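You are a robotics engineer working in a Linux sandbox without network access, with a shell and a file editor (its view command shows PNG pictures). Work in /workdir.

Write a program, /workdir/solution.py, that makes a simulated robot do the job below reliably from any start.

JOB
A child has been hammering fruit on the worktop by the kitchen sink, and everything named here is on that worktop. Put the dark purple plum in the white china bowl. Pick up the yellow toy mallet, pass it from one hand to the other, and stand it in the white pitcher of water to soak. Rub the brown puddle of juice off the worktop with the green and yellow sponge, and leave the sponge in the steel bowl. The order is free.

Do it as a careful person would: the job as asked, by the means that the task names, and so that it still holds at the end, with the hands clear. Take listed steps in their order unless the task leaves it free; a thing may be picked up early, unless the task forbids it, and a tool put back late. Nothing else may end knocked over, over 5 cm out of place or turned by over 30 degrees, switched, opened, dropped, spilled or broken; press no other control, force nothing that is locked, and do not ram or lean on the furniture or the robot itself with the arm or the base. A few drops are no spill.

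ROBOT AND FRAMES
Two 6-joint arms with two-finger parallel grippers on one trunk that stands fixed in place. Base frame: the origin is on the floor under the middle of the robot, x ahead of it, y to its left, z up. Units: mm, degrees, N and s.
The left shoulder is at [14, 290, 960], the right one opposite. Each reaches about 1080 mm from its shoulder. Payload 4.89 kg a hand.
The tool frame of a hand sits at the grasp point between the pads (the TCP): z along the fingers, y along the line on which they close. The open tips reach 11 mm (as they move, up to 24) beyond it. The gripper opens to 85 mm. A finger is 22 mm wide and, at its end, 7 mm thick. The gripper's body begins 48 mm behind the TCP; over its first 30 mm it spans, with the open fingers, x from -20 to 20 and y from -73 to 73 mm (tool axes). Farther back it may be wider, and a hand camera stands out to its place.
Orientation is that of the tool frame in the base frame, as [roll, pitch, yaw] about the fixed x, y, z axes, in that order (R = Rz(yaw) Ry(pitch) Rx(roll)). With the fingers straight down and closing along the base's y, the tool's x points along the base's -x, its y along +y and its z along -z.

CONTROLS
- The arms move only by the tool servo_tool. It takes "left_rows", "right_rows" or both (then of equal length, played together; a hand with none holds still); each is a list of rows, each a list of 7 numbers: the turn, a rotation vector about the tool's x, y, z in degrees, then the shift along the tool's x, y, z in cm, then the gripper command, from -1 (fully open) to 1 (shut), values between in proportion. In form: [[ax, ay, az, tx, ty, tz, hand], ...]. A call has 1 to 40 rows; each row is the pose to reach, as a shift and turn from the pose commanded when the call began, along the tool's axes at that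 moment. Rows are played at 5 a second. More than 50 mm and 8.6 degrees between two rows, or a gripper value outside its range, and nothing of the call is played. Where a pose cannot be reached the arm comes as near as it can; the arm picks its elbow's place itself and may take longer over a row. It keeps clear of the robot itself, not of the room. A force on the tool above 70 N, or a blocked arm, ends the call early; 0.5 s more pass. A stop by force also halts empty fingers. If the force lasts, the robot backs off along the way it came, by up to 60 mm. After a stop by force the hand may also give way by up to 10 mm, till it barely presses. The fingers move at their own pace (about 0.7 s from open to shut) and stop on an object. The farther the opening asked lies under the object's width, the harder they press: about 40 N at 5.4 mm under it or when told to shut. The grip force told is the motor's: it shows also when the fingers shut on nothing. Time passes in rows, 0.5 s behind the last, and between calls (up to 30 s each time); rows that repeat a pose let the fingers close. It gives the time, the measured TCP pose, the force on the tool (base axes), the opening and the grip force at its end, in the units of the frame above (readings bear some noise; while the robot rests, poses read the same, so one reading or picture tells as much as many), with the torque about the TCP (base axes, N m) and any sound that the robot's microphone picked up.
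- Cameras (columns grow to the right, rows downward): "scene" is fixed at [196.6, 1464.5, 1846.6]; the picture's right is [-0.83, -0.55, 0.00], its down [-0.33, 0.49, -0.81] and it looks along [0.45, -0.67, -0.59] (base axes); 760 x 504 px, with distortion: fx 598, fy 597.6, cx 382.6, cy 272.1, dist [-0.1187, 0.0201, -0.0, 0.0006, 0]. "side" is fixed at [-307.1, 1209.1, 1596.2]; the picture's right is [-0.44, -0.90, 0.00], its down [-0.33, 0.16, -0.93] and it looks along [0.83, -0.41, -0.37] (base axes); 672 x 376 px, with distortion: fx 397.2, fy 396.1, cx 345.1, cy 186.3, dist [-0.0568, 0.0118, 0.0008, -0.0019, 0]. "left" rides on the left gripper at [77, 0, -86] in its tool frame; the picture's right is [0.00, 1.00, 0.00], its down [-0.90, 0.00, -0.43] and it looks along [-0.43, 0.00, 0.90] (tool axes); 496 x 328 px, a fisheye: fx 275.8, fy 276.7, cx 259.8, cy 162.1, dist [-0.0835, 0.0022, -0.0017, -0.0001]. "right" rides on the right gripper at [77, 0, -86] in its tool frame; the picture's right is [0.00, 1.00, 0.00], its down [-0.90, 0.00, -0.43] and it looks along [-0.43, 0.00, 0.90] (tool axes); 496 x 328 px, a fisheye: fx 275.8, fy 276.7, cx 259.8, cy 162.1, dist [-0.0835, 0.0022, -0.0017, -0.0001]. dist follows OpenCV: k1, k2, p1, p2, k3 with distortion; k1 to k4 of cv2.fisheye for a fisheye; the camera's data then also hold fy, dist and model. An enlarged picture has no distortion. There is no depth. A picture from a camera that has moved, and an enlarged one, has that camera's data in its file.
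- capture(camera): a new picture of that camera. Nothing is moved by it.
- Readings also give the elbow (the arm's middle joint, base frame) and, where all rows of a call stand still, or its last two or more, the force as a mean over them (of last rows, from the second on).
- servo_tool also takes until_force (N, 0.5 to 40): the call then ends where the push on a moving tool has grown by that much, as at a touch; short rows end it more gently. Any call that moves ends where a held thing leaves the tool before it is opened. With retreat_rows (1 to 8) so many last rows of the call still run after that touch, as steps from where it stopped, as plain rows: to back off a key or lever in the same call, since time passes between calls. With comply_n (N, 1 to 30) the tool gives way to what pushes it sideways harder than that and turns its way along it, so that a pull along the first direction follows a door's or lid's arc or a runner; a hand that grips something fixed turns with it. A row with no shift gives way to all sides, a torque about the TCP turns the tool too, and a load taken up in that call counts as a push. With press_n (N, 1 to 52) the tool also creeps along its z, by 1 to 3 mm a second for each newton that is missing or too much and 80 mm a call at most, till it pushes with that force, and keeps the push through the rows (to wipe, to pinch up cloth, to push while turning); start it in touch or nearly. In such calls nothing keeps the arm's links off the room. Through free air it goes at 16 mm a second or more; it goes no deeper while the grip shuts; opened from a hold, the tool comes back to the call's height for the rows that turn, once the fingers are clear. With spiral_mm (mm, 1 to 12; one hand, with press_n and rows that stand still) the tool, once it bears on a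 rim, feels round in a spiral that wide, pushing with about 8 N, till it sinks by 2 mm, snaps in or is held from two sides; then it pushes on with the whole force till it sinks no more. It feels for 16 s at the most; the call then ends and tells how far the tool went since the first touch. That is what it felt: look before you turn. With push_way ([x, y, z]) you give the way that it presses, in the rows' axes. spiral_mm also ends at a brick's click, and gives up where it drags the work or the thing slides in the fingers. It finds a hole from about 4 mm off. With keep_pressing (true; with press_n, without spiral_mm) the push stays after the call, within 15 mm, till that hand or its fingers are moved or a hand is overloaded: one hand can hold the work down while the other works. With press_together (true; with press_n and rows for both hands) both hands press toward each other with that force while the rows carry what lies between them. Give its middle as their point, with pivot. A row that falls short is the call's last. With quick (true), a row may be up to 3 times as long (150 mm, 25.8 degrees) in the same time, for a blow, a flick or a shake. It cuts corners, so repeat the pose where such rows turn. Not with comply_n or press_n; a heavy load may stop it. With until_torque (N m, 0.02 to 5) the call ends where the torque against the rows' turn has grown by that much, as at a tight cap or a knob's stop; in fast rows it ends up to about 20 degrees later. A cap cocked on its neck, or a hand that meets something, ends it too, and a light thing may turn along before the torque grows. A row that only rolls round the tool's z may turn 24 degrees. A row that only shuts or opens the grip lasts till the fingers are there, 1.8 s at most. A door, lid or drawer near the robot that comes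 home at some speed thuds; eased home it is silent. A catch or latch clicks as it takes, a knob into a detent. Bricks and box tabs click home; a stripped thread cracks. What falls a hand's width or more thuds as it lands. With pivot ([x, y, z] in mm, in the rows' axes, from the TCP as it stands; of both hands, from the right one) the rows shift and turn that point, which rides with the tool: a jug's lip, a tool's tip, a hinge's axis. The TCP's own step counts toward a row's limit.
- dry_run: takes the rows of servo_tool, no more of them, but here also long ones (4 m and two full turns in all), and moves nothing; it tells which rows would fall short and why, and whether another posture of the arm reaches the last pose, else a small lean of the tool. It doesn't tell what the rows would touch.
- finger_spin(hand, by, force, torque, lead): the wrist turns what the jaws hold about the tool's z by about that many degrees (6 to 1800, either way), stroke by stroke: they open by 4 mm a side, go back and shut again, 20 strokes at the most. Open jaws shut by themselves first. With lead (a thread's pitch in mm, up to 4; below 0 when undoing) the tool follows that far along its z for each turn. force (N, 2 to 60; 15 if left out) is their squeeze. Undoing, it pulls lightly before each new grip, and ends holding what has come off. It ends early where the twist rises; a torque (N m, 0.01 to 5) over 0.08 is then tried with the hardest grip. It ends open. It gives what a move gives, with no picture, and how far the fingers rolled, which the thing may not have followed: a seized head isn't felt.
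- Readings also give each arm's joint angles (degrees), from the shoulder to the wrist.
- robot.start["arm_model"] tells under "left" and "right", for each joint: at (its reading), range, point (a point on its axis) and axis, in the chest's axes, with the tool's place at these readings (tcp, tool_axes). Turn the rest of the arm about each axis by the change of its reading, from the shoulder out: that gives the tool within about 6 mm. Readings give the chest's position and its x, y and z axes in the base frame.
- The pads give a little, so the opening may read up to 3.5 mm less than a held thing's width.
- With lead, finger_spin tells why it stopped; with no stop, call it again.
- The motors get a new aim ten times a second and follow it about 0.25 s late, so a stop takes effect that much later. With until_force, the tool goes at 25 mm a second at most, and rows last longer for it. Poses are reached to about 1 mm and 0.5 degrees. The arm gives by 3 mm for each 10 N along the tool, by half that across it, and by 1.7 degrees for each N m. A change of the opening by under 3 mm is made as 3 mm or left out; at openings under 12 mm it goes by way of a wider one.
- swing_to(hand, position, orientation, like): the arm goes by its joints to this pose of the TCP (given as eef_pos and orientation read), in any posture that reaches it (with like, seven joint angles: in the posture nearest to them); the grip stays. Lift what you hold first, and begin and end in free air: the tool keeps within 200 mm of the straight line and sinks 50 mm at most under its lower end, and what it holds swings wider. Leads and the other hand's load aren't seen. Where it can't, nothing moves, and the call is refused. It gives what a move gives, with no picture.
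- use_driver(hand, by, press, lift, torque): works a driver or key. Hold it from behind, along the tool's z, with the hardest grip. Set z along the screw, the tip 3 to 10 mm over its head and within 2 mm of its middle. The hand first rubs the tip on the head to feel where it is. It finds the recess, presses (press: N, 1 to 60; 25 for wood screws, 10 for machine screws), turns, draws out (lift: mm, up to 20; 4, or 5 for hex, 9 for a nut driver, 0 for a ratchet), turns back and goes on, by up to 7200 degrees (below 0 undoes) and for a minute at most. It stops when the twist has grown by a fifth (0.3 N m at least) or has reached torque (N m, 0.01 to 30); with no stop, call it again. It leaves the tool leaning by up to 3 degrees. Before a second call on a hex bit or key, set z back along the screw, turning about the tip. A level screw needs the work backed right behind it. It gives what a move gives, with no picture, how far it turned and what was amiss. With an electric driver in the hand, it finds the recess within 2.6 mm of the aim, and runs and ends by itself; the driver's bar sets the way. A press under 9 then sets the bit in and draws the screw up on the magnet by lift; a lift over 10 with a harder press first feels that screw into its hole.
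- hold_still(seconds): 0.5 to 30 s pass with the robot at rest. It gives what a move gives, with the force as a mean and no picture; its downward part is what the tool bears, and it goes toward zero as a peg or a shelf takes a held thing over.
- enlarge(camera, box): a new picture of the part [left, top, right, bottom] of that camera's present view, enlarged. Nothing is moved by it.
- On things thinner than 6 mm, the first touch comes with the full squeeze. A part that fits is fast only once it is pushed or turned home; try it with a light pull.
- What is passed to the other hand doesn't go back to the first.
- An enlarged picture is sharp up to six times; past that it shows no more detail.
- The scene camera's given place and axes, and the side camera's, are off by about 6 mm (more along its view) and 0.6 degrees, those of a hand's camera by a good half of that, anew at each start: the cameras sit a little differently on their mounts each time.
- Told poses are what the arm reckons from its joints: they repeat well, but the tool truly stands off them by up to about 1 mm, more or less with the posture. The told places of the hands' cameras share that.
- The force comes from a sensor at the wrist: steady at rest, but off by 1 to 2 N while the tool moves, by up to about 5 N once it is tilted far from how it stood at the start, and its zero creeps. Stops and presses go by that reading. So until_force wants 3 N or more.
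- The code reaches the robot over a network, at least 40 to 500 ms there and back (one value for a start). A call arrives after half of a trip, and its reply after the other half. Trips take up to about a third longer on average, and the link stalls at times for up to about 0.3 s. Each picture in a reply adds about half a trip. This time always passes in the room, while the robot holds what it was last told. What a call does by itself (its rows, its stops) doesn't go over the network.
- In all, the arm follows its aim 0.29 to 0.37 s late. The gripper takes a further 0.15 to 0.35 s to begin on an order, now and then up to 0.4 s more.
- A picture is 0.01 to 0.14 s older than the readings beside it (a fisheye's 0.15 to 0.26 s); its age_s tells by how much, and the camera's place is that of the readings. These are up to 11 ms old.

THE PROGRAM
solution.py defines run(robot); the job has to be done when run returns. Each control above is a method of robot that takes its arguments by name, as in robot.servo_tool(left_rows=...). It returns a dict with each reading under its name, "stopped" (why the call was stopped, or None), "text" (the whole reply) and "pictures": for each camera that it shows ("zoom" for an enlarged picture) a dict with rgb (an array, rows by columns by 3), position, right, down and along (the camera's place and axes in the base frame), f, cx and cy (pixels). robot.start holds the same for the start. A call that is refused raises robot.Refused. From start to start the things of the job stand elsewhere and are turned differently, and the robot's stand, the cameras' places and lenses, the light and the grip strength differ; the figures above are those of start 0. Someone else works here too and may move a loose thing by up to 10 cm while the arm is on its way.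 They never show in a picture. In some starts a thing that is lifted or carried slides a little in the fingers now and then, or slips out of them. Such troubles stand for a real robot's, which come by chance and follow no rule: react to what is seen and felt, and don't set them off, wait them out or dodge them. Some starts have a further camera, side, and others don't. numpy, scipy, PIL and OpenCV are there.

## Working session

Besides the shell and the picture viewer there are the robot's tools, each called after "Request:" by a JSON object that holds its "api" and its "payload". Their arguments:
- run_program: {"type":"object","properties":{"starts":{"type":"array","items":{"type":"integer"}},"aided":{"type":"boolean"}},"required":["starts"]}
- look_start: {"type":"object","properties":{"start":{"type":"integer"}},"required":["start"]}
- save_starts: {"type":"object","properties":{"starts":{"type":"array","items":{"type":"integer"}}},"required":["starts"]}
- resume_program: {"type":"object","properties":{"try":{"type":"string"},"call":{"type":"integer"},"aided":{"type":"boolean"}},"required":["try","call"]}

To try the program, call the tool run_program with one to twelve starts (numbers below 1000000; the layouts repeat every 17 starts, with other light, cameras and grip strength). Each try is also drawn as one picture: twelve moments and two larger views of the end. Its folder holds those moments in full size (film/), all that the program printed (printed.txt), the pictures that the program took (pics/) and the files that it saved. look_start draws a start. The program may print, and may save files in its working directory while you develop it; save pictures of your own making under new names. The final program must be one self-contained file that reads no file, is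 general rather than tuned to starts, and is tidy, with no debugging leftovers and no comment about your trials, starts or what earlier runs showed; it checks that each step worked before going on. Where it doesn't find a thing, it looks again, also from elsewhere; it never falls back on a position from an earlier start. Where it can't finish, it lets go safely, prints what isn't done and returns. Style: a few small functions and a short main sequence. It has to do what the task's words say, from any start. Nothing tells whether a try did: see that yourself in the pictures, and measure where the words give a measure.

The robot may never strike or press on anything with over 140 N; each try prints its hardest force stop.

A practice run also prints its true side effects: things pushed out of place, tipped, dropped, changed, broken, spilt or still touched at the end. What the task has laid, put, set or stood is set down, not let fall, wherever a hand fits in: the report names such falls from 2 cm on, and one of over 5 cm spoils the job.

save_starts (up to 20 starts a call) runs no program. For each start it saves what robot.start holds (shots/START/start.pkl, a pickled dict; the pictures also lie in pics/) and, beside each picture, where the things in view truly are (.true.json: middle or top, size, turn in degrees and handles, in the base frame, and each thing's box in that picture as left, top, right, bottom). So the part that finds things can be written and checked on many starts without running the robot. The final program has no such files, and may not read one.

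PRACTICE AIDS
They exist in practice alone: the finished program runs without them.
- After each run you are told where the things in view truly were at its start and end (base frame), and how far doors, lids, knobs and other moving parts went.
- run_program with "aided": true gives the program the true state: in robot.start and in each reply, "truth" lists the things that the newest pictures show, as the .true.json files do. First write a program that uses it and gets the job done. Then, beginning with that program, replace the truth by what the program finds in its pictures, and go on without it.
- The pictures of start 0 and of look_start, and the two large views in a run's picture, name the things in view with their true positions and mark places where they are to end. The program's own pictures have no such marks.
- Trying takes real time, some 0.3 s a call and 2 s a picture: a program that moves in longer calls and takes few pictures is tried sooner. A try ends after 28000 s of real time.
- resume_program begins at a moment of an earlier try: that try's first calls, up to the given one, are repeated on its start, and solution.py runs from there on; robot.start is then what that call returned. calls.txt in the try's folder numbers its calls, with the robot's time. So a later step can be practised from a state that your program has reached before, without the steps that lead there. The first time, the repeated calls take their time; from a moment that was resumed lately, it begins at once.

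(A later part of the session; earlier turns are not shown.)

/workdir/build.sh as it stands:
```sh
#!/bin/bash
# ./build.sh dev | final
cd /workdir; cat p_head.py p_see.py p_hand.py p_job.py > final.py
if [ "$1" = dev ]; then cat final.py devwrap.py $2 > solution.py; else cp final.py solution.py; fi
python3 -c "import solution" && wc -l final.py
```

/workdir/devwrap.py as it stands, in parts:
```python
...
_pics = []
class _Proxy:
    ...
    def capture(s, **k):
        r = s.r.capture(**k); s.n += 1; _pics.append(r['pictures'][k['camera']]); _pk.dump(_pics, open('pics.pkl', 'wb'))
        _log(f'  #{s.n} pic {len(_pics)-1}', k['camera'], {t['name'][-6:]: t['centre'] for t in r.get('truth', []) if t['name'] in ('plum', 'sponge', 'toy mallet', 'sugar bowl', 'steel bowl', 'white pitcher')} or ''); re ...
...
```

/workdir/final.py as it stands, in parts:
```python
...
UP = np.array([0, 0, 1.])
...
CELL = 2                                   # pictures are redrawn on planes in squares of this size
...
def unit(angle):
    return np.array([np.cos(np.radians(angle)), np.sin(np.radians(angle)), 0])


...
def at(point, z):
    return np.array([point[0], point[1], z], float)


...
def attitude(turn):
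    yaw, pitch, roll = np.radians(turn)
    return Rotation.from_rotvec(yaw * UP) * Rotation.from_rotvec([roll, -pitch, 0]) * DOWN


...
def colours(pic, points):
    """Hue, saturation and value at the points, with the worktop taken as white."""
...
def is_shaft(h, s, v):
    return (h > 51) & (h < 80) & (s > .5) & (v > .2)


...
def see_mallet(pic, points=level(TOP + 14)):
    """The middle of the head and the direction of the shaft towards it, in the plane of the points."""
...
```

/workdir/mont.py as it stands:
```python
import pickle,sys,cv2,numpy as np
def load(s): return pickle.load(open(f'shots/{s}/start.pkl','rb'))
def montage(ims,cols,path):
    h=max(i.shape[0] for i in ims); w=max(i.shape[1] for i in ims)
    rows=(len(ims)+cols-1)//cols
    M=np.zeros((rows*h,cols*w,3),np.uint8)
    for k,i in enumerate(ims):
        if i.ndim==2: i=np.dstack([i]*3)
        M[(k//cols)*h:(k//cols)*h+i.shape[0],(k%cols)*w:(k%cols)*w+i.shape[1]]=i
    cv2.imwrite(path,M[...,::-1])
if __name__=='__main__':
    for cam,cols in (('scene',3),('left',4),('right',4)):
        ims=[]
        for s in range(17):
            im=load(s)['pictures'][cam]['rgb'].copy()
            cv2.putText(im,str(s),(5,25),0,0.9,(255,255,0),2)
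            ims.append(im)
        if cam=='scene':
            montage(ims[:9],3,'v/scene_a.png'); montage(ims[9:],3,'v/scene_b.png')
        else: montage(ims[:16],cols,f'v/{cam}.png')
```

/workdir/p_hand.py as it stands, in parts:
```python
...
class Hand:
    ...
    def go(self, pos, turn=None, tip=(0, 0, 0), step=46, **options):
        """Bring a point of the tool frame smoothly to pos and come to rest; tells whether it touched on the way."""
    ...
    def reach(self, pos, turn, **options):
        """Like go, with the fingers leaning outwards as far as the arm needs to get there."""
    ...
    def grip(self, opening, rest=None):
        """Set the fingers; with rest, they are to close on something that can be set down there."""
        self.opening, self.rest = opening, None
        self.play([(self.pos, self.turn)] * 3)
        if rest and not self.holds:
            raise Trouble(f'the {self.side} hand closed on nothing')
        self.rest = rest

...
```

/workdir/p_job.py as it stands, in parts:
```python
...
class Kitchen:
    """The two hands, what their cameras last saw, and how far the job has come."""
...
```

```bash
cd /workdir; cut -c1-210 runs/010_start33/log.txt | sed -n 1,150p
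```

```text
#1 2.4 L n8 [ 480  261 1310] o [-180    5  162] F [-0.3  0.2  0.3] gap 85.1 gf 0.0  
#2 4.6 R n6 [ 480 -260 1310] o [ 180    5 -162] F [-0.9  0.6  0.8] gap 85.1 gf 0.1  
  #3 pic 0 left {'plum': [590.0, 253.0, 840.0], 'r bowl': [730.0, 100.0, 863.0], 'mallet': [602.0, -242.0, 832.0], 'itcher': [880.0, -87.0, 905.0], 'sponge': [907.0, -227.0, 836.0], 'l bowl': [986.0, 109.0, 856
  #4 pic 1 right {'plum': [590.0, 253.0, 840.0], 'r bowl': [730.0, 100.0, 863.0], 'mallet': [602.0, -242.0, 832.0], 'itcher': [880.0, -87.0, 905.0], 'sponge': [907.0, -227.0, 836.0], 'l bowl': [986.0, 109.0, 85
     see_rim china bowl [724.  98. 906.]
     see_rim steel bowl [974. 108. 891.]
     see_rim pitcher [886. -82. 990.]
     see_handle -156
     see_edge 526.0
     see_juice [(13392, array([536., -84.]), array([664.,  64.]))]
     see_plum (array([586., 250., 840.]), 0)
#5 9.4 L n12 [ 481  260 1050] o [-180    5  162] F [0.  0.4 0.8] gap 70.4 gf 0.1  
#6 11.5 L n6 [ 586  250 1050] o [180   0 180] F [-0.8  0.2  0.3] gap 70.4 gf 0.0  
  #7 pic 2 left {'plum': [590.0, 253.0, 840.0], 'r bowl': [730.0, 100.0, 863.0], 'mallet': [602.0, -242.0, 832.0], 'itcher': [880.0, -87.0, 905.0], 'sponge': [907.0, -227.0, 836.0], 'l bowl': [986.0, 109.0, 856
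     see_plum (array([589.5, 250.5, 840. ]), 0)
#8 13.6 L n3 [ 590  251 1050] o [180   0 180] F [-0.9  0.  -0.1] gap 70.4 gf 0.1  
#9 15.7 L n6 [589 251 950] o [180   0 180] F [0.1 0.1 0.7] gap 70.4 gf 0.1  
  #10 pic 3 left {'plum': [590.0, 253.0, 840.0], 'r bowl': [730.0, 100.0, 863.0], 'mallet': [602.0, -242.0, 832.0], 'itcher': [880.0, -87.0, 905.0], 'sponge': [907.0, -227.0, 836.0], 'l bowl': [986.0, 109.0, 85
     see_plum (array([589., 250., 840.]), 0)
#11 18.1 L n5 [588 250 890] o [ 180    0 -180] F [-0.5  0.6  0.5] gap 70.4 gf 0.0  
#12 21.1 L n4 until_force=4 [589 250 850] o [-180    0  180] F [-0.2  1.1  0.6] gap 70.4 gf 0.0  
#13 23.0 L n3 [589 250 851] o [-180    0  180] F [0.1 0.8 1.4] gap 40.3 gf 4.7  
#14 25.2 L n6 [589 250 959] o [-180    0  180] F [ 0.3  0.  -0.6] gap 40.3 gf 4.0  
#15 28.1 L n10 [ 723   98 1051] o [-180    0  154] F [-0.4  0.4 -0.1] gap 40.3 gf 4.6  
  #16 pic 4 left {'plum': [724.0, 96.0, 1041.0], 'r bowl': [730.0, 100.0, 863.0], 'mallet': [602.0, -242.0, 832.0], 'itcher': [880.0, -87.0, 905.0], 'sponge': [907.0, -227.0, 836.0], 'l bowl': [986.0, 109.0, 85
     see_rim china bowl [730. 100. 906.]
#17 30.7 L n6 [730 101 950] o [-180    0  154] F [ 0.   0.1 -0.4] gap 40.3 gf 4.4  
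#18 35.0 L n5 until_force=3 [730 101 878] o [180   0 154] F [-0.2  0.7 -0.5] gap 40.3 gf 4.3  
#19 37.0 L n3 [730 101 878] o [180   0 154] F [-0.2  0.7  0.3] gap 45.6 gf 0.1  
#20 39.5 L n8 [ 730   99 1050] o [-180    0  154] F [-0.5  0.6  0. ] gap 45.6 gf 0.1  
  #21 pic 5 left {'plum': [723.0, 89.0, 843.0], 'r bowl': [730.0, 100.0, 863.0], 'mallet': [602.0, -242.0, 832.0], 'itcher': [880.0, -87.0, 905.0], 'sponge': [907.0, -227.0, 836.0], 'l bowl': [986.0, 109.0, 856
     see_rim china bowl [730. 100. 906.]
     area_in 544
#22 43.6 L n13 [ 480  260 1049] o [180   5 162] F [0.2 0.3 0.8] gap 85.1 gf 0.1  
#23 46.9 L n12 [ 480  261 1310] o [-180    5  162] F [-0.2  0.5  0.7] gap 85.1 gf 0.0  
  #24 pic 6 left {'plum': [723.0, 89.0, 843.0], 'r bowl': [730.0, 100.0, 863.0], 'mallet': [602.0, -242.0, 832.0], 'itcher': [880.0, -87.0, 905.0], 'sponge': [907.0, -227.0, 836.0], 'l bowl': [986.0, 109.0, 856
  #25 pic 7 right {'plum': [723.0, 89.0, 843.0], 'r bowl': [730.0, 100.0, 863.0], 'mallet': [602.0, -242.0, 832.0], 'itcher': [880.0, -87.0, 905.0], 'sponge': [907.0, -227.0, 836.0], 'l bowl': [986.0, 109.0, 85
     see_rim china bowl [724.  98. 906.]
     see_rim steel bowl [974. 108. 891.]
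     see_rim pitcher [886. -82. 990.]
     see_handle -156
     see_edge 526.0
     see_sponge None
     see_sponge (array([ 886., -233.,  852.]), 180.0)
#26 51.7 R n12 [ 480 -259 1050] o [ 180    5 -162] F [-0.1  0.   0.2] gap 78.4 gf 0.0  
#27 56.1 R n17 [ 886 -234 1049] o [ 180    2 -180] F [-0.6 -0.2 -0.4] gap 78.4 gf 0.1  
  #28 pic 8 right {'plum': [723.0, 89.0, 843.0], 'r bowl': [730.0, 100.0, 863.0], 'mallet': [602.0, -242.0, 832.0], 'itcher': [880.0, -87.0, 905.0], 'sponge': [907.0, -227.0, 836.0], 'l bowl': [986.0, 109.0, 85
     see_sponge (array([ 899., -226.,  852.]), 0.0)
#29 58.3 R n4 [ 918 -227 1050] o [178   8 180] F [-0.3 -0.3 -0.3] gap 78.1 gf 0.1  
#30 60.4 R n6 [ 917 -226  950] o [-180    0 -180] F [-0.9  0.2  0.5] gap 78.4 gf 0.1  
  #31 pic 9 right {'plum': [723.0, 89.0, 843.0], 'r bowl': [730.0, 100.0, 863.0], 'mallet': [602.0, -242.0, 832.0], 'itcher': [880.0, -87.0, 905.0], 'sponge': [907.0, -227.0, 836.0], 'l bowl': [986.0, 109.0, 85
     see_sponge (array([ 901., -225.,  852.]), 180.0)
#32 62.8 R n5 [ 929 -225  890] o [ 180    0 -180] F [0.1 0.6 1.2] gap 78.4 gf 0.1  
#33 65.8 R n4 until_force=4 [ 929 -225  849] o [180   0 180] F [-0.1 -0.4  0.5] gap 78.4 gf 0.1  
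#34 67.9 R n3 [ 929 -225  851] o [-180    0  180] F [-0.2  0.1  3.6] gap 48.0 gf 6.6  
#35 70.6 R n9 [ 929 -225 1048] o [178  10 180] F [-0.4  0.2  1. ] gap 47.7 gf 4.5  
#36 74.7 R n16 [ 603    0 1050] o [-180    0 -180] F [ 0.1 -0.8 -0.4] gap 47.7 gf 5.1  
#37 77.5 R n9 [603   0 877] o [-180    0  180] F [0.5 0.2 1.2] gap 47.7 gf 4.8  
#38 79.7 R n4 until_force=3 [603   1 852] o [-180    0  180] F [0.  0.3 2.9] gap 48.0 gf 5.9 stopped in row 2 (right hand): the force on the tool changed by as much as was asked; the commanded pose now lies on 
#39 81.7 R n3 [603   0 853] o [-180    0  180] F [ 0.2 -0.1  0.2] gap 73.9 gf 0.0  
#40 84.4 R n9 [ 603    0 1050] o [-180    0  180] F [-0.7  0.4 -1.2] gap 73.9 gf 0.1  
#41 87.7 R n12 [ 480 -260 1049] o [ 180    5 -162] F [0.4 0.3 0. ] gap 84.8 gf 0.0  
#42 91.0 R n12 [ 480 -260 1310] o [ 180    5 -162] F [-0.3  0.2  0.6] gap 84.8 gf 0.0  
#43 94.4 L n12 [ 481  261 1050] o [-180    5  162] F [0.4 0.8 1.1] gap 78.4 gf 0.0  
#44 97.9 L n13 [ 603    0 1050] o [-180    0 -180] F [-0.4  1.   0.9] gap 78.4 gf 0.1  
  #45 pic 10 left {'plum': [723.0, 89.0, 843.0], 'r bowl': [730.0, 100.0, 863.0], 'mallet': [602.0, -242.0, 832.0], 'itcher': [880.0, -87.0, 905.0], 'sponge': [581.0, 0.0, 836.0], 'l bowl': [986.0, 109.0, 856.0
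     see_sponge (array([579.7,  -2.3, 852. ]), 1.7899105548858643)
#46 100.0 L n3 [ 580   -2 1050] o [-180    0 -178] F [-0.2  1.1  0.3] gap 78.4 gf 0.2  
#47 102.1 L n6 [580  -2 950] o [ 180    0 -178] F [-0.4  0.7  1.2] gap 78.4 gf 0.0  
  #48 pic 11 left {'plum': [723.0, 89.0, 843.0], 'r bowl': [730.0, 100.0, 863.0], 'mallet': [602.0, -242.0, 832.0], 'itcher': [880.0, -87.0, 905.0], 'sponge': [581.0, 0.0, 836.0], 'l bowl': [986.0, 109.0, 856.0
     see_sponge (array([578.7,  -2.1, 852. ]), 1.7357046604156494)
#49 104.5 L n5 [578  -2 890] o [ 180    0 -178] F [-0.5  0.9  0.7] gap 78.4 gf 0.0  
#50 107.4 L n4 until_force=4 [578  -2 851] o [-180    0 -178] F [0.1 1.1 0.7] gap 78.4 gf 0.0  
#51 109.5 L n3 [579  -3 852] o [-180    0 -179] F [-0.5  1.2  4.5] gap 48.0 gf 6.6  
#52 111.0 L n3 [578  -3 878] o [-180    0 -179] F [-0.5  1.3  0.3] gap 47.7 gf 5.1  
#53 113.0 L n5 [628 -62 878] o [-180    0 -180] F [0.  1.  0.9] gap 47.7 gf 4.9  
#54 114.5 L n3 [627 -62 876] o [-180    0 -180] F [0.  1.3 0.8] gap 48.0 gf 5.6  
#55 116.1 L n4 until_force=3 [627 -62 868] o [-180    0 -180] F [0.4 1.  1.7] gap 48.0 gf 5.4 stopped in row 1 (left hand): the force on the tool changed by as much as was asked; the commanded pose now lies on 
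#56 125.0 L n40 press_n=6 [585 -79 849] o [180   0 180] F [-3.9  1.2  6. ] gap 48.3 gf 6.8  
#57 130.7 L n24 press_n=6 [644 -76 849] o [180   0 180] F [-0.8  4.1  6.1] gap 48.0 gf 6.9  
#58 133.5 L n9 [ 645  -76 1048] o [180   0 180] F [0.4 1.1 0.3] gap 47.7 gf 5.0  
#59 136.6 L n11 [ 603  154 1050] o [180   0 180] F [-0.2  1.1  0.1] gap 47.7 gf 5.1  
  #60 pic 12 right {'plum': [723.0, 89.0, 843.0], 'r bowl': [730.0, 100.0, 863.0], 'mallet': [594.0, -285.0, 832.0], 'itcher': [880.0, -87.0, 905.0], 'sponge': [606.0, 153.0, 1029.0], 'l bowl': [986.0, 109.0, 8
     see_juice []
#61 141.2 L n16 [ 974  108 1049] o [-180   27  161] F [-0.7  0.9  1.1] gap 47.7 gf 5.1  
  #62 pic 13 left {'plum': [723.0, 89.0, 843.0], 'r bowl': [730.0, 100.0, 863.0], 'mallet': [594.0, -285.0, 832.0], 'itcher': [880.0, -87.0, 905.0], 'sponge': [985.0, 104.0, 1032.0], 'l bowl': [986.0, 109.0, 85
     see_rim steel bowl [990. 106. 891.]
#63 143.8 L n6 [990 106 936] o [180  23 161] F [-0.4  0.4  1. ] gap 47.7 gf 4.8  
#64 147.8 L n5 until_force=3 [990 106 869] o [180  21 161] F [-0.2  1.8  2.5] gap 48.0 gf 6.2 stopped in row 3 (left hand): the force on the tool changed by as much as was asked; the commanded pose now lies on 
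#65 149.3 L n3 [990 106 873] o [180  21 161] F [-1.1  1.3  1.1] gap 48.0 gf 5.6  
#66 151.2 L n3 [990 106 873] o [180  20 161] F [0.  1.  1.4] gap 68.0 gf 0.2  
#67 153.9 L n9 [ 990  107 1050] o [-180   31  161] F [-0.4  0.7  1.2] gap 67.5 gf 0.2  
  #68 pic 14 left {'plum': [723.0, 89.0, 843.0], 'r bowl': [730.0, 100.0, 863.0], 'mallet': [594.0, -285.0, 832.0], 'itcher': [880.0, -87.0, 905.0], 'sponge': [1005.0, 107.0, 1016.0], 'l bowl': [987.0, 109.0, 8
     see_rim steel bowl [988. 108. 891.]
     area_in 0
#69 159.6 L n21 [ 481  261 1048] o [-180    5  162] F [0.  1.5 0.4] gap 85.1 gf 0.0  
#70 162.9 L n12 [ 480  258 1310] o [180   5 162] F [-0.5  0.5  0.2] gap 85.1 gf 0.0  
  #71 pic 15 left {'plum': [723.0, 89.0, 843.0], 'r bowl': [730.0, 100.0, 863.0], 'mallet': [594.0, -285.0, 832.0], 'itcher': [880.0, -87.0, 905.0], 'sponge': [486.0, 273.0, 1278.0], 'l bowl': [987.0, 109.0, 85
  #72 pic 16 right {'plum': [723.0, 89.0, 843.0], 'r bowl': [730.0, 100.0, 863.0], 'mallet': [594.0, -285.0, 832.0], 'itcher': [880.0, -87.0, 905.0], 'sponge': [486.0, 273.0, 1278.0], 'l bowl': [987.0, 109.0, 8
     see_rim china bowl [722.  98. 906.]
     see_rim steel bowl [1006.  -32.  891.]
     see_rim pitcher [886. -82. 990.]
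     see_handle -156
     see_edge 526.0
     see_sponge None
     see_sponge None
#73 166.7 L n7 [ 499  140 1260] o [-180   14  180] F [-1.   1.7  1.6] gap 85.1 gf 0.0  
#74 169.0 R n7 [ 500 -140 1260] o [180  14 180] F [-0.9 -1.1  0.8] gap 84.8 gf 0.1  
  #75 pic 17 left {'plum': [723.0, 89.0, 843.0], 'r bowl': [730.0, 100.0, 863.0], 'mallet': [594.0, -285.0, 832.0], 'itcher': [880.0, -87.0, 905.0], 'sponge': [504.0, 155.0, 1229.0], 'l bowl': [987.0, 109.0, 85
  #76 pic 18 right {'plum': [723.0, 89.0, 843.0], 'r bowl': [730.0, 100.0, 863.0], 'mallet': [594.0, -285.0, 832.0], 'itcher': [880.0, -87.0, 905.0], 'sponge': [504.0, 155.0, 1229.0], 'l bowl': [987.0, 109.0, 8
     see_rim china bowl [720. 100. 906.]
     see_rim steel bowl [1026.  -58.  891.]
     see_rim pitcher [886. -80. 990.]
     see_handle -158
     see_edge 526.0
     see_sponge None
     see_sponge None
#77 173.9 L n13 [ 480  440 1311] o [180   5 170] F [-0.1  1.   0.4] gap 85.1 gf 0.2  
#78 177.5 R n13 [ 480 -440 1310] o [-180    5 -170] F [-0.6 -0.4  0.6] gap 84.8 gf 0.1  
  #79 pic 19 left {'plum': [723.0, 89.0, 843.0], 'r bowl': [730.0, 100.0, 863.0], 'mallet': [594.0, -285.0, 832.0], 'itcher': [880.0, -87.0, 905.0], 'sponge': [483.0, 455.0, 1279.0], 'l bowl': [987.0, 109.0, 85
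  #80 pic 20 right {'plum': [723.0, 89.0, 843.0], 'r bowl': [730.0, 100.0, 863.0], 'mallet': [594.0, -285.0, 832.0], 'itcher': [880.0, -87.0, 905.0], 'sponge': [483.0, 455.0, 1279.0], 'l bowl': [987.0, 109.0, 8
     see_rim china bowl [720.  96. 906.]
     see_rim steel bowl [1118. -556.  891.]
     see_rim pitcher [864. 180. 990.]
     see_handle -92
     see_edge 526.0
     see_sponge None
     see_sponge None
!!! TROUBLE the sponge was not found
#81 184.7 L n40 [ 831 -111 1165] o [-180   28  152] F [-0.2  0.6  1.1] gap 85.1 gf 0.1  
#82 190.1 L n21 [ 481  260 1051] o [180   5 162] F [0.3 0.7 0.4] gap 85.1 gf 0.1  
#83 193.2 L n11 [ 480  260 1310] o [-180    5  162] F [0.3 1.1 0.8] gap 85.1 gf 0.1  
#84 195.9 R n9 [ 480 -260 1310] o [-180    5 -162] F [-0.3 -0.5  0.4] gap 84.8 gf 0.1  
  #85 pic 21 left {'plum': [723.0, 89.0, 843.0], 'r bowl': [730.0, 100.0, 863.0], 'mallet': [594.0, -285.0, 832.0], 'itcher': [880.0, -87.0, 905.0], 'sponge': [485.0, 276.0, 1277.0], 'l bowl': [987.0, 109.0, 85
  #86 pic 22 right {'plum': [723.0, 89.0, 843.0], 'r bowl': [730.0, 100.0, 863.0], 'mallet': [594.0, -285.0, 832.0], 'itcher': [880.0, -87.0, 905.0], 'sponge': [485.0, 276.0, 1277.0], 'l bowl': [987.0, 109.0, 8
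     see_rim china bowl [722.  98. 906.]
     see_rim steel bowl [1016. -164.  891.]
     see_rim pitcher [886. -82. 990.]
     see_handle -156
     see_edge 526.0
     see_sponge None
     see_sponge None
#87 199.8 L n7 [ 501  141 1260] o [-180   14 -180] F [0.2 1.  0.8] gap 85.1 gf 0.0  
#88 202.1 R n7 [ 500 -140 1260] o [180  14 180] F [-0.5 -0.6  0.9] gap 84.8 gf 0.0  
  #89 pic 23 left {'plum': [723.0, 89.0, 843.0], 'r bowl': [730.0, 100.0, 863.0], 'mallet': [594.0, -285.0, 832.0], 'itcher': [880.0, -87.0, 905.0], 'sponge': [505.0, 156.0, 1228.0], 'l bowl': [987.0, 109.0, 85
  #90 pic 24 right {'plum': [723.0, 89.0, 843.0], 'r bowl': [730.0, 100.0, 863.0], 'mallet': [594.0, -285.0, 832.0], 'itcher': [880.0, -87.0, 905.0], 'sponge': [505.0, 156.0, 1228.0], 'l bowl': [987.0, 109.0, 8
     see_rim china bowl [720. 100. 906.]
     see_rim steel bowl [1026.  -60.  891.]
     see_rim pitcher [886. -78. 990.]
     see_handle -156
```

```bash
cd /workdir && cat > pv.py <<'EOF'
import sys,pickle,cv2
from mont import montage
# pv.py cols run:idx,idx ...
ims=[]
for a in sys.argv[2:]:
    r,ix=a.split(':'); P=pickle.load(open(f'runs/{r}/pics.pkl','rb'))
    for i in ix.split(','):
        im=P[int(i)]['rgb'].copy(); cv2.putText(im,r[4:]+' '+i,(4,16),0,.5,(255,255,0),1); ims.append(im)
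montage(ims,int(sys.argv[1]),'v/a.png')
EOF
python3 pv.py 3 010_start33:11,12,13,14,15,17; grep -n -B6 -A3 "not seen" runs/010_start23/log.txt | head -24 | cut -c1-170
```

```text
153-#93 192.7 R n10 [ 540 -220 1050] o [-180    0  164] F [ 0.   0.2 -0.2] gap 24.1 gf 28.7  
154-#94 195.9 R n12 [ 590 -150 1050] o [ 180    0 -150] F [-0.8 -0.3 -0.3] gap 24.1 gf 29.0  
155-#95 201.1 R n22 [ 590 -100 1120] o [-144   90 -114] F [-3.  -3.  -2.1] gap 24.1 gf 28.7  
156-#96 204.8 L n14 [ 421   69 1299] o [179  50 135] F [-0.1  0.1 -2. ] gap 85.1 gf 0.0  
157-  #97 pic 26 left {'plum': [694.0, 127.0, 844.0], 'r bowl': [682.0, 123.0, 863.0], 'mallet': [598.0, -86.0, 1164.0], 'itcher': [931.0, -75.0, 905.0], 'sponge': [890.0
158-     see_mallet None
159:!!! TROUBLE the mallet is not seen in the right hand
160-#98 206.8 R n5 [ 530 -135 1120] o [-146   90 -116] F [-3.1 -2.9 -2.5] gap 24.1 gf 28.3  
161-#99 212.4 R n24 [ 540 -219 1050] o [-180    0  164] F [-0.6  0.  -0.3] gap 24.1 gf 29.2  
162-#100 215.1 R n9 [ 540 -220  872] o [-180    0  164] F [-0.2  0.  -0.3] gap 24.1 gf 28.4  
--
187-#117 250.0 R n10 [ 539 -222 1050] o [-180    0  163] F [ 0.   0.2 -0.2] gap 24.1 gf 28.8  
188-#118 253.2 R n12 [ 590 -150 1050] o [ 180    0 -150] F [ 0.2  0.  -0.2] gap 24.1 gf 29.2  
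189-#119 258.5 R n22 [ 590 -101 1120] o [-171   90 -141] F [-3.  -3.5 -2. ] gap 24.1 gf 29.1  
190-#120 262.1 L n14 [ 420   69 1300] o [-180   50  135] F [-0.3  0.1 -1.9] gap 85.1 gf 0.0  
191-  #121 pic 31 left {'plum': [694.0, 127.0, 844.0], 'r bowl': [682.0, 123.0, 863.0], 'mallet': [597.0, -86.0, 1165.0], 'itcher': [931.0, -75.0, 905.0], 'sponge': [890.
192-     see_mallet None
193:!!! TROUBLE the mallet is not seen in the right hand
194-#122 264.2 R n5 [ 529 -135 1120] o [-172   90 -142] F [-2.3 -3.1 -2.1] gap 24.1 gf 29.0  
195-#123 269.8 R n24 [ 539 -223 1050] o [180   0 163] F [ 0.   0.2 -0.1] gap 24.1 gf 28.4  
196-#124 272.4 R n9 [ 538 -222  871] o [-180    0  163] F [ 0.2  0.1 -0.2] gap 24.1 gf 28.6  
--
221-#141 306.8 R n10 [ 537 -227 1050] o [-180    0  163] F [ 0.4  0.  -0.1] gap 24.1 gf 30.7  
222-#142 310.2 R n13 [ 590 -150 1050] o [ 180    0 -150] F [-0.3 -0.2 -0.2] gap 24.1 gf 29.8  
```

View /workdir/v/a.png

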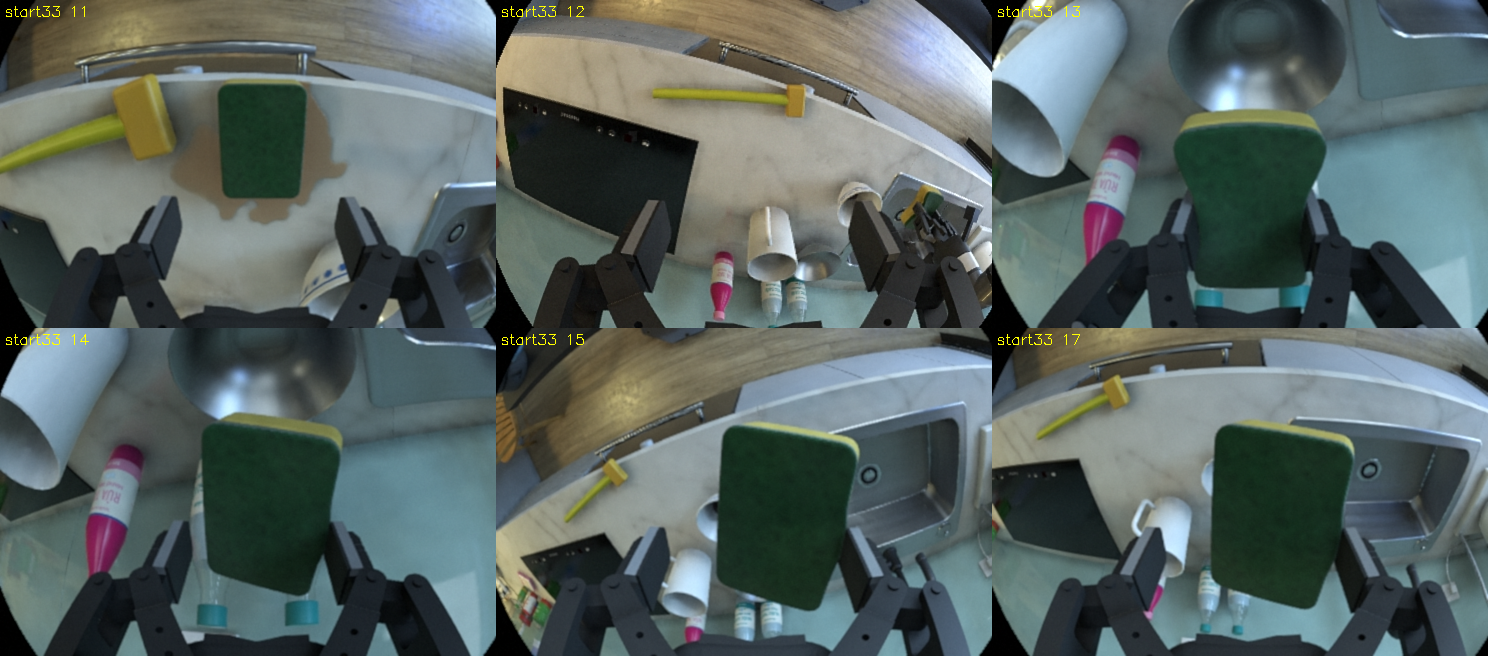

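```bash
cd /workdir && for s in 23 26 25; do echo == $s; grep -n -B7 -A2 -E "closed on nothing|lost what|cannot reach" runs/010_start$s/log.txt | sed -E "s/\{'plum': (\[[^]]*\]).*'mallet': (\[[^]]*\]).*/plum \1 mallet \2/" | cut -c1-230; done
```

```text
== 23
16-#8 13.7 L n3 [ 646  -13 1050] o [ 180    0 -150] F [-0.6 -0.5 -0.1] gap 70.3 gf 0.0  
17-#9 15.7 L n6 [645 -13 950] o [-180    0 -150] F [-0.3 -0.6  0.2] gap 70.3 gf 0.0  
18-  #10 pic 3 left plum [647.0, -10.0, 840.0] mallet [585.0, -219.0, 832.0]
19-     see_plum (array([646., -12., 840.]), 0)
20-#11 17.8 L n5 [646 -13 890] o [ 180    0 -150] F [-0.2 -0.3  0.5] gap 70.3 gf 0.0  
21-#12 20.6 L n4 until_force=4 [646 -12 850] o [-180    0 -150] F [-0.3 -0.3  0.7] gap 70.3 gf 0.2  
22-#13 22.6 L n3 [646 -12 850] o [-180    0 -150] F [-0.3 -0.4  0.8] gap 38.9 gf 1.3  
23:!!! TROUBLE the left hand closed on nothing
24-#14 25.3 L n9 [ 646  -12 1050] o [-180    0 -150] F [-0.3 -0.3 -0.8] gap 38.9 gf 1.6  
25-#15 28.9 L n14 [ 678  120 1049] o [-180    0  154] F [-0.4 -0.4 -0.5] gap 38.9 gf 1.2  
== 26
135-#86 188.0 R n3 [ 596 -138 1051] o [-180    0   85] F [ 0.  -0.2 -0.6] gap 60.0 gf 0.1  
136-#87 190.1 R n6 [ 596 -139  950] o [180   0  86] F [-0.2 -0.2 -0.2] gap 60.0 gf 0.1  
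137-  #88 pic 23 right plum [655.0, 197.0, 844.0] mallet [602.0, -220.0, 832.0]
138-     see_mallet (array([601.7, -74.6, 834. ]), array([0.1, 1. , 0. ]))
139-#89 192.4 R n5 [ 594 -174  890] o [180   0  85] F [-0.3 -0.2 -0.3] gap 60.0 gf 0.0  
140-#90 195.3 R n4 until_force=4 [ 593 -174  847] o [180   0  85] F [ 0.  -0.5  0.2] gap 60.0 gf 0.0  
141-#91 197.6 R n3 [ 593 -174  847] o [180   0  85] F [-0.4 -0.2  0.2] gap 13.7 gf 0.1  
142:!!! TROUBLE the right hand closed on nothing
143-#92 200.6 R n10 [ 594 -175 1050] o [180   0  85] F [-0.7 -0.6 -0.6] gap 13.7 gf 0.0  
144-#93 206.8 R n27 [ 481 -260 1050] o [ 180    5 -162] F [-0.2 -0.2 -0.3] gap 85.2 gf 0.0  
== 25
145-#101 246.5 R n6 [ 589 -158  950] o [180   0  55] F [-0.7 -0.4  0.8] gap 60.5 gf 0.1  
146-  #102 pic 23 right plum [678.0, 191.0, 844.0] mallet [555.0, -227.0, 832.0]
147-     see_mallet (array([ 625.4, -105.1,  834. ]), array([0.6, 0.8, 0. ]))
148-#103 248.7 R n5 [ 568 -187  890] o [180   0  55] F [-0.5  0.4  0.3] gap 60.5 gf 0.0  
149-#104 251.7 R n4 until_force=4 [ 568 -187  847] o [-180    0   56] F [-0.3 -0.4  0.3] gap 60.5 gf 0.1  
150-#105 253.8 R n3 [ 568 -187  847] o [-180    0   56] F [-0.3 -0.4  0.1] gap 23.7 gf 25.8  
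151-#106 255.7 R n10 [ 568 -187 1006] o [-180    0   56] F [-0.3 -0.2 -0.4] gap 13.7 gf 0.0 stopped in row 6 (right hand): the held thing left the tool; the commanded pose is now the measured one 
152:!!! TROUBLE the right hand lost what it held
153-#107 257.3 R n4 [ 568 -187 1050] o [-180    0   56] F [-0.6 -0.3 -0.5] gap 13.7 gf 0.1  
154-#108 264.7 R n33 [ 480 -260 1050] o [ 180    5 -162] F [-0.2  0.1  0.3] gap 85.2 gf 0.1  
--
169-#116 284.4 R n6 [ 580 -152  950] o [-180    0   44] F [-0.7 -0.3  0.3] gap 60.5 gf 0.1  
170-  #117 pic 27 right plum [678.0, 191.0, 844.0] mallet [534.0, -213.0, 832.0]
171-     see_mallet (array([ 627.2, -107.1,  834. ]), array([0.7, 0.7, 0. ]))
172-#118 286.6 R n5 [ 555 -178  890] o [180   0  44] F [ 0.1 -0.5 -0.1] gap 60.5 gf 0.1  
173-#119 289.5 R n4 until_force=4 [ 555 -176  847] o [-180    0   44] F [-0.8 -1.1 -0.1] gap 60.5 gf 0.2  
174-#120 291.8 R n3 [ 555 -176  847] o [-180    0   44] F [-0.4 -0.7  0. ] gap 24.1 gf 25.7  
175-#121 294.0 R n10 [ 555 -176 1050] o [-180    0   44] F [-0.3 -0.7  0.2] gap 14.0 gf 0.0 stopped in row 9 (right hand): the held thing left the tool; the commanded pose is now the measured one 
176:!!! TROUBLE the right hand lost what it held
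177-#122 301.8 R n35 [ 480 -259 1310] o [ 180    5 -162] F [-0.1 -0.2  0.2] gap 85.2 gf 0.0  
178-  #123 pic 28 left plum [678.0, 191.0, 844.0] mallet [618.0, -270.0, 832.0]
--
226-#155 386.6 L n6 [ 523  117 1113] o [180  84 146] F [ 1.4 -4.1  1. ] gap 70.5 gf 0.1  
227-#156 388.4 L n5 [ 465  155 1113] o [180  84 146] F [ 2.2 -3.9  1.4] gap 70.5 gf 0.0  
228-#157 389.9 R n3 [ 619 -165 1166] o [-180   46 -123] F [0.2 0.  1.1] gap 85.2 gf 0.1  
229-  #158 pic 35 right plum [678.0, 191.0, 844.0] mallet [660.0, 27.0, 1019.0]
230-     see_rim pitcher [720.  -8. 990.]
231-     area_in 2104
232-#159 391.7 L n5 [ 424  182 1113] o [180  84 146] F [ 2.  -3.9  1.1] gap 70.5 gf 0.0  
233:!!! TROUBLE the left hand cannot reach [ 406.  194. 1113.]
234-#160 395.5 R n15 [ 479 -260 1051] o [ 180    5 -162] F [-0.6 -0.3  0.4] gap 85.2 gf 0.1  
235-#161 398.7 R n12 [ 480 -260 1309] o [-180    5 -162] F [-0.9 -0.8  0.2] gap 85.2 gf 0.1  
```

```bash
cd /workdir
grep -n "pic .* left" runs/010_start26/log.txt | cut -c1-40 | tail -12 | tr '\n' ';'; grep -B1 -E "hang|see_mallet None" runs/010_start25/log.txt runs/010_start33/log.txt runs/010_start26/log.txt | cut -c1-140 | head -50
python3 pv.py 3 010_start23:26 010_start26:28 010_start25:19,35 010_start33:-3,-1
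```

```text
95:  #58 pic 16 left {'plum': [655.0, 19;111:  #72 pic 18 left {'plum': [655.0, 1;118:  #78 pic 19 left {'plum': [655.0, 1;123:  #81 pic 20 left {'plum': [655.0, 1;146:  #95 pic 24 left {'plum': [655.0, 1;169:  #110 pic 28 left {'plum': [655.0, ;180:  #119 pic 29 left {'plum': [655.0, ;203:  #134 pic 33 left {'plum': [655.0, ;214:  #143 pic 34 left {'plum': [655.0, ;237:  #158 pic 38 left {'plum': [655.0, ;248:  #167 pic 39 left {'plum': [655.0, ;271:  #182 pic 43 left {'plum': [655.0, ;runs/010_start25/log.txt-#37 73.0 R n8 [555  43 877] o [ 180    0 -180] F [0.1 0.1 0.1] gap 47.2 gf 4.8  
runs/010_start25/log.txt:#38 75.3 R n4 until_force=3 [556  44 854] o [-180    0  180] F [ 0.  -0.7  1.6] gap 47.6 gf 5.9 stopped in row 2 (r
--
runs/010_start25/log.txt-#53 106.3 L n3 [581 -18 875] o [-180    0  180] F [ 1.   0.1 -0.4] gap 47.6 gf 5.4  
runs/010_start25/log.txt:#54 108.3 L n4 until_force=3 [582 -19 855] o [-180    0  180] F [0.5 0.4 0.4] gap 47.6 gf 6.0 stopped in row 2 (lef
--
runs/010_start25/log.txt-#62 135.5 L n6 [870 191 936] o [-180    0  164] F [0.8 0.3 0.1] gap 46.8 gf 5.2  
runs/010_start25/log.txt:#63 139.4 L n5 until_force=3 [870 192 869] o [-180    0  164] F [0.  0.4 1.2] gap 47.2 gf 5.6 stopped in row 3 (lef
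--
runs/010_start25/log.txt-  #85 pic 19 left {'plum': [678.0, 191.0, 844.0], 'r bowl': [675.0, 187.0, 863.0], 'mallet': [600.0, -84.0, 1161.0]
runs/010_start25/log.txt:     see_mallet None
--
runs/010_start25/log.txt-#88 209.8 R n9 [ 571 -188  872] o [180   0  56] F [-0.4 -0.7  0.1] gap 24.1 gf 26.2  
runs/010_start25/log.txt:#89 211.8 R n4 until_force=3 [ 570 -188  850] o [180   0  56] F [ 0.2 -0.3 -0.1] gap 24.1 gf 26.2 stopped in row 2 
--
runs/010_start25/log.txt-     see_mallet (array([ 601.2,  -92.5, 1019. ]), array([ 0.,  0., -1.]))
runs/010_start25/log.txt:     hang (array([101.6,  -0. ,  13.9]), np.float64(87.42763460262181))
--
runs/010_start25/log.txt-     see_mallet (array([ 606.8,   55.8, 1029.5]), array([-0., -0., -1.]))
runs/010_start25/log.txt:     hang (array([231.6,   0. ,  83. ]), np.float64(72.06071356597843))
--
runs/010_start25/log.txt-     see_mallet (array([ 720.1,   -6.9, 1035.8]), array([ 0.,  0., -1.]))
runs/010_start25/log.txt:     hang (array([230.7,   0. ,  81.1]), np.float64(72.18165139136809))
--
runs/010_start33/log.txt-#37 77.5 R n9 [603   0 877] o [-180    0  180] F [0.5 0.2 1.2] gap 47.7 gf 4.8  
runs/010_start33/log.txt:#38 79.7 R n4 until_force=3 [603   1 852] o [-180    0  180] F [0.  0.3 2.9] gap 48.0 gf 5.9 stopped in row 2 (righ
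--
runs/010_start33/log.txt-#54 114.5 L n3 [627 -62 876] o [-180    0 -180] F [0.  1.3 0.8] gap 48.0 gf 5.6  
runs/010_start33/log.txt:#55 116.1 L n4 until_force=3 [627 -62 868] o [-180    0 -180] F [0.4 1.  1.7] gap 48.0 gf 5.4 stopped in row 1 (lef
--
runs/010_start33/log.txt-#63 143.8 L n6 [990 106 936] o [180  23 161] F [-0.4  0.4  1. ] gap 47.7 gf 4.8  
runs/010_start33/log.txt:#64 147.8 L n5 until_force=3 [990 106 869] o [180  21 161] F [-0.2  1.8  2.5] gap 48.0 gf 6.2 stopped in row 3 (lef
--
runs/010_start33/log.txt-     see_mallet (array([ 602.4,  -92.4, 1020.2]), array([ 0.,  0., -1.]))
runs/010_start33/log.txt:     hang (array([99.8,  0. , 14.9]), np.float64(87.93944168962295))
--
runs/010_start33/log.txt-     see_mallet (array([ 766.3,   -9. , 1024.9]), array([-0., -0., -1.]))
runs/010_start33/log.txt:     hang (array([235.5,  -0. ,  79.8]), np.float64(72.44370811579584))
--
runs/010_start33/log.txt-     see_mallet (array([ 893.3,  -87.2, 1035.1]), array([-0.,  0., -1.]))
runs/010_start33/log.txt:     hang (array([235. ,   0. ,  80.4]), np.float64(73.04078797183553))
--
runs/010_start26/log.txt-#46 92.2 R n9 [506  95 877] o [-180   25  180] F [ 0.3 -0.5  0.2] gap 48.0 gf 4.0  
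runs/010_start26/log.txt:#47 94.5 R n4 until_force=3 [506  95 853] o [-180   25 -180] F [ 0.  -0.2  1.1] gap 48.0 gf 4.4 stopped in row 2 (r
--
runs/010_start26/log.txt-#64 127.3 L n3 [531  36 875] o [180   0 180] F [-0.6  0.1  0.4] gap 48.0 gf 5.0  
runs/010_start26/log.txt:#65 129.4 L n4 until_force=3 [532  36 855] o [180   0 180] F [0.  0.3 1.4] gap 48.5 gf 5.7 stopped in row 2 (left h
--
runs/010_start26/log.txt-#73 157.5 L n6 [844 252 936] o [-180    0  168] F [-0.6  0.3  0. ] gap 48.0 gf 5.0  
runs/010_start26/log.txt:#74 161.5 L n5 until_force=3 [844 252 868] o [-180    0  168] F [-0.8  0.4  2.6] gap 48.5 gf 6.1 stopped in row 3 (
```

View /workdir/v/a.png

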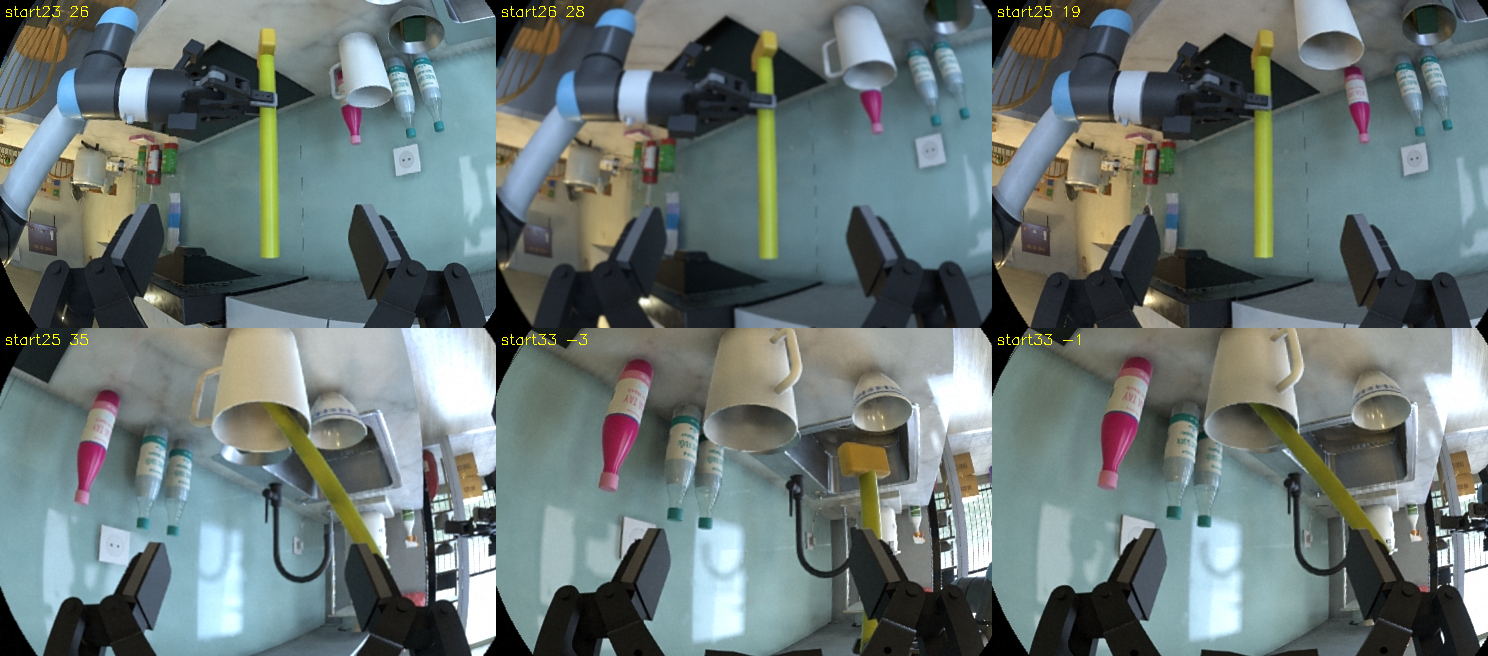

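```bash
cd /workdir && cat > t5.py <<'EOF'
from final import *
import pickle; from mont import montage
np.set_printoptions(precision=1,suppress=True,linewidth=200)
ims=[]
for r,i in(('010_start23',26),('010_start26',28),('010_start25',19)):
    pic=pickle.load(open(f'runs/{r}/pics.pkl','rb'))[i]
    x, z = np.meshgrid(np.arange(-250, 360, CELL), np.arange(-200, 300, CELL))
    pts=np.array([590,-100,1120])+np.dstack([x,0*x,z])@attitude((30,90,0)).as_matrix().T
    h,s,v=colours(pic,pts); rgb=cv2.cvtColor(cv2.merge([h,s,v]),cv2.COLOR_HSV2RGB)
    m=np.dstack([(h>35)&(h<50)&(s>.55)&(v>.3),is_shaft(h,s,v),0*h])
    ims+=[cv2.resize(np.uint8(np.clip(a[70:150,:220],0,255)),None,fx=3,fy=3) for a in(rgb*150,m*255)]
    print(h[107,125:200:3].round(),s[107,125:200:3].round(2)); print(see_mallet(pic,pts))
montage(ims,2,'v/a.png')
EOF
python3 t5.py
```

```text
[136. 214. 217. 216.  94.  72.  72.  71.  71.  71.  71.  71.  70.  71.  71.  70.  64.  50.  50.  51.  52.  51.  51.  51.  51.] [0.2 0.3 0.3 0.3 0.3 0.6 0.6 0.6 0.6 0.6 0.6 0.7 0.7 0.7 0.7 0.7 0.7 0.7 0.7 0.7 0.5 0.6 0.6 0.6 0.6]
None
[213. 213. 216. 186.  74.  72.  71.  72.  71.  71.  70.  70.  71.  71.  70.  66.  53.  49.  48.  49.  50.  50.  50.  50.  51.] [0.2 0.3 0.3 0.2 0.5 0.6 0.6 0.6 0.6 0.6 0.7 0.6 0.7 0.7 0.7 0.6 0.7 0.7 0.6 0.6 0.6 0.6 0.6 0.6 0.6]
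None
[219. 219. 220.  93.  74.  72.  72.  72.  72.  72.  71.  72.  71.  71.  71.  68.  53.  50.  48.  49.  51.  51.  52.  51.  51.] [0.3 0.3 0.4 0.3 0.6 0.7 0.7 0.7 0.7 0.7 0.7 0.7 0.7 0.7 0.7 0.7 0.8 0.7 0.7 0.6 0.5 0.6 0.6 0.6 0.6]
None
```

View /workdir/v/a.png

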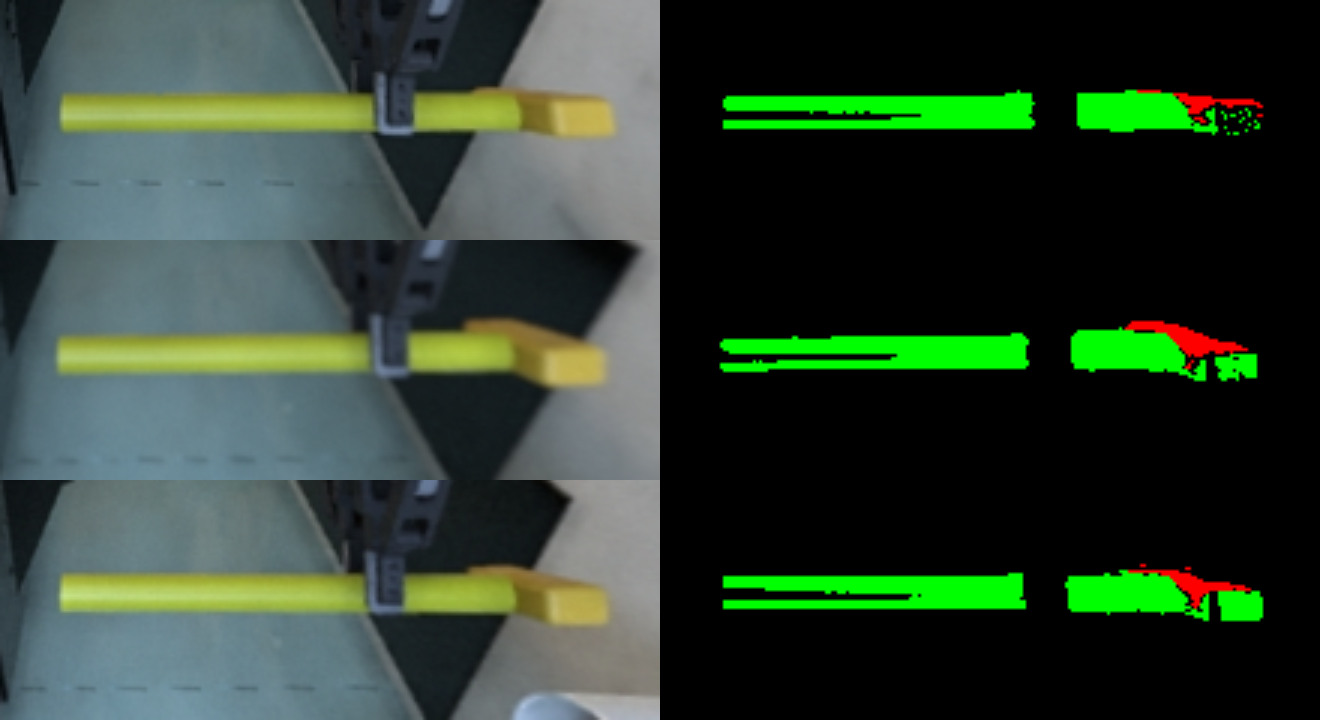

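```bash
cd /workdir && cat > exp2.py <<'EOF'
def _run(robot):
    k=Kitchen(robot); L=k.left; L.opening=46
    def st(tag):
        r=robot.r.capture(camera='left'); _pics.append(r['pictures']['left']); _pk.dump(_pics, open('pics.pkl', 'wb'))
        print(tag,L.pos.round(),[t['centre'] for t in r['truth'] if t['name']=='sponge'])
    rim=np.array([990,106,891.]); turn=(-19,0,0)
    st('held')
    L.reach(at(rim,858),turn,until_force=3); st('touch'); L.go(L.pos+4*UP); L.grip(68); st('open')
    L.reach(at(rim,915),turn); st('up')
    L.reach(at(rim,875),turn,until_force=3); L.grip(85); st('open85')
    for d in(25,-25,0): L.go(at(rim+d*unit(-19),L.pos[2]+(8 if d==25 else 0)),step=15); print(d,L.pos)
    L.reach(at(rim,915),turn); st('up2')
    L.reach(at(rim,1000),turn); st('up3')
EOF
./build.sh dev exp2.py
```

```text
620 final.py
```

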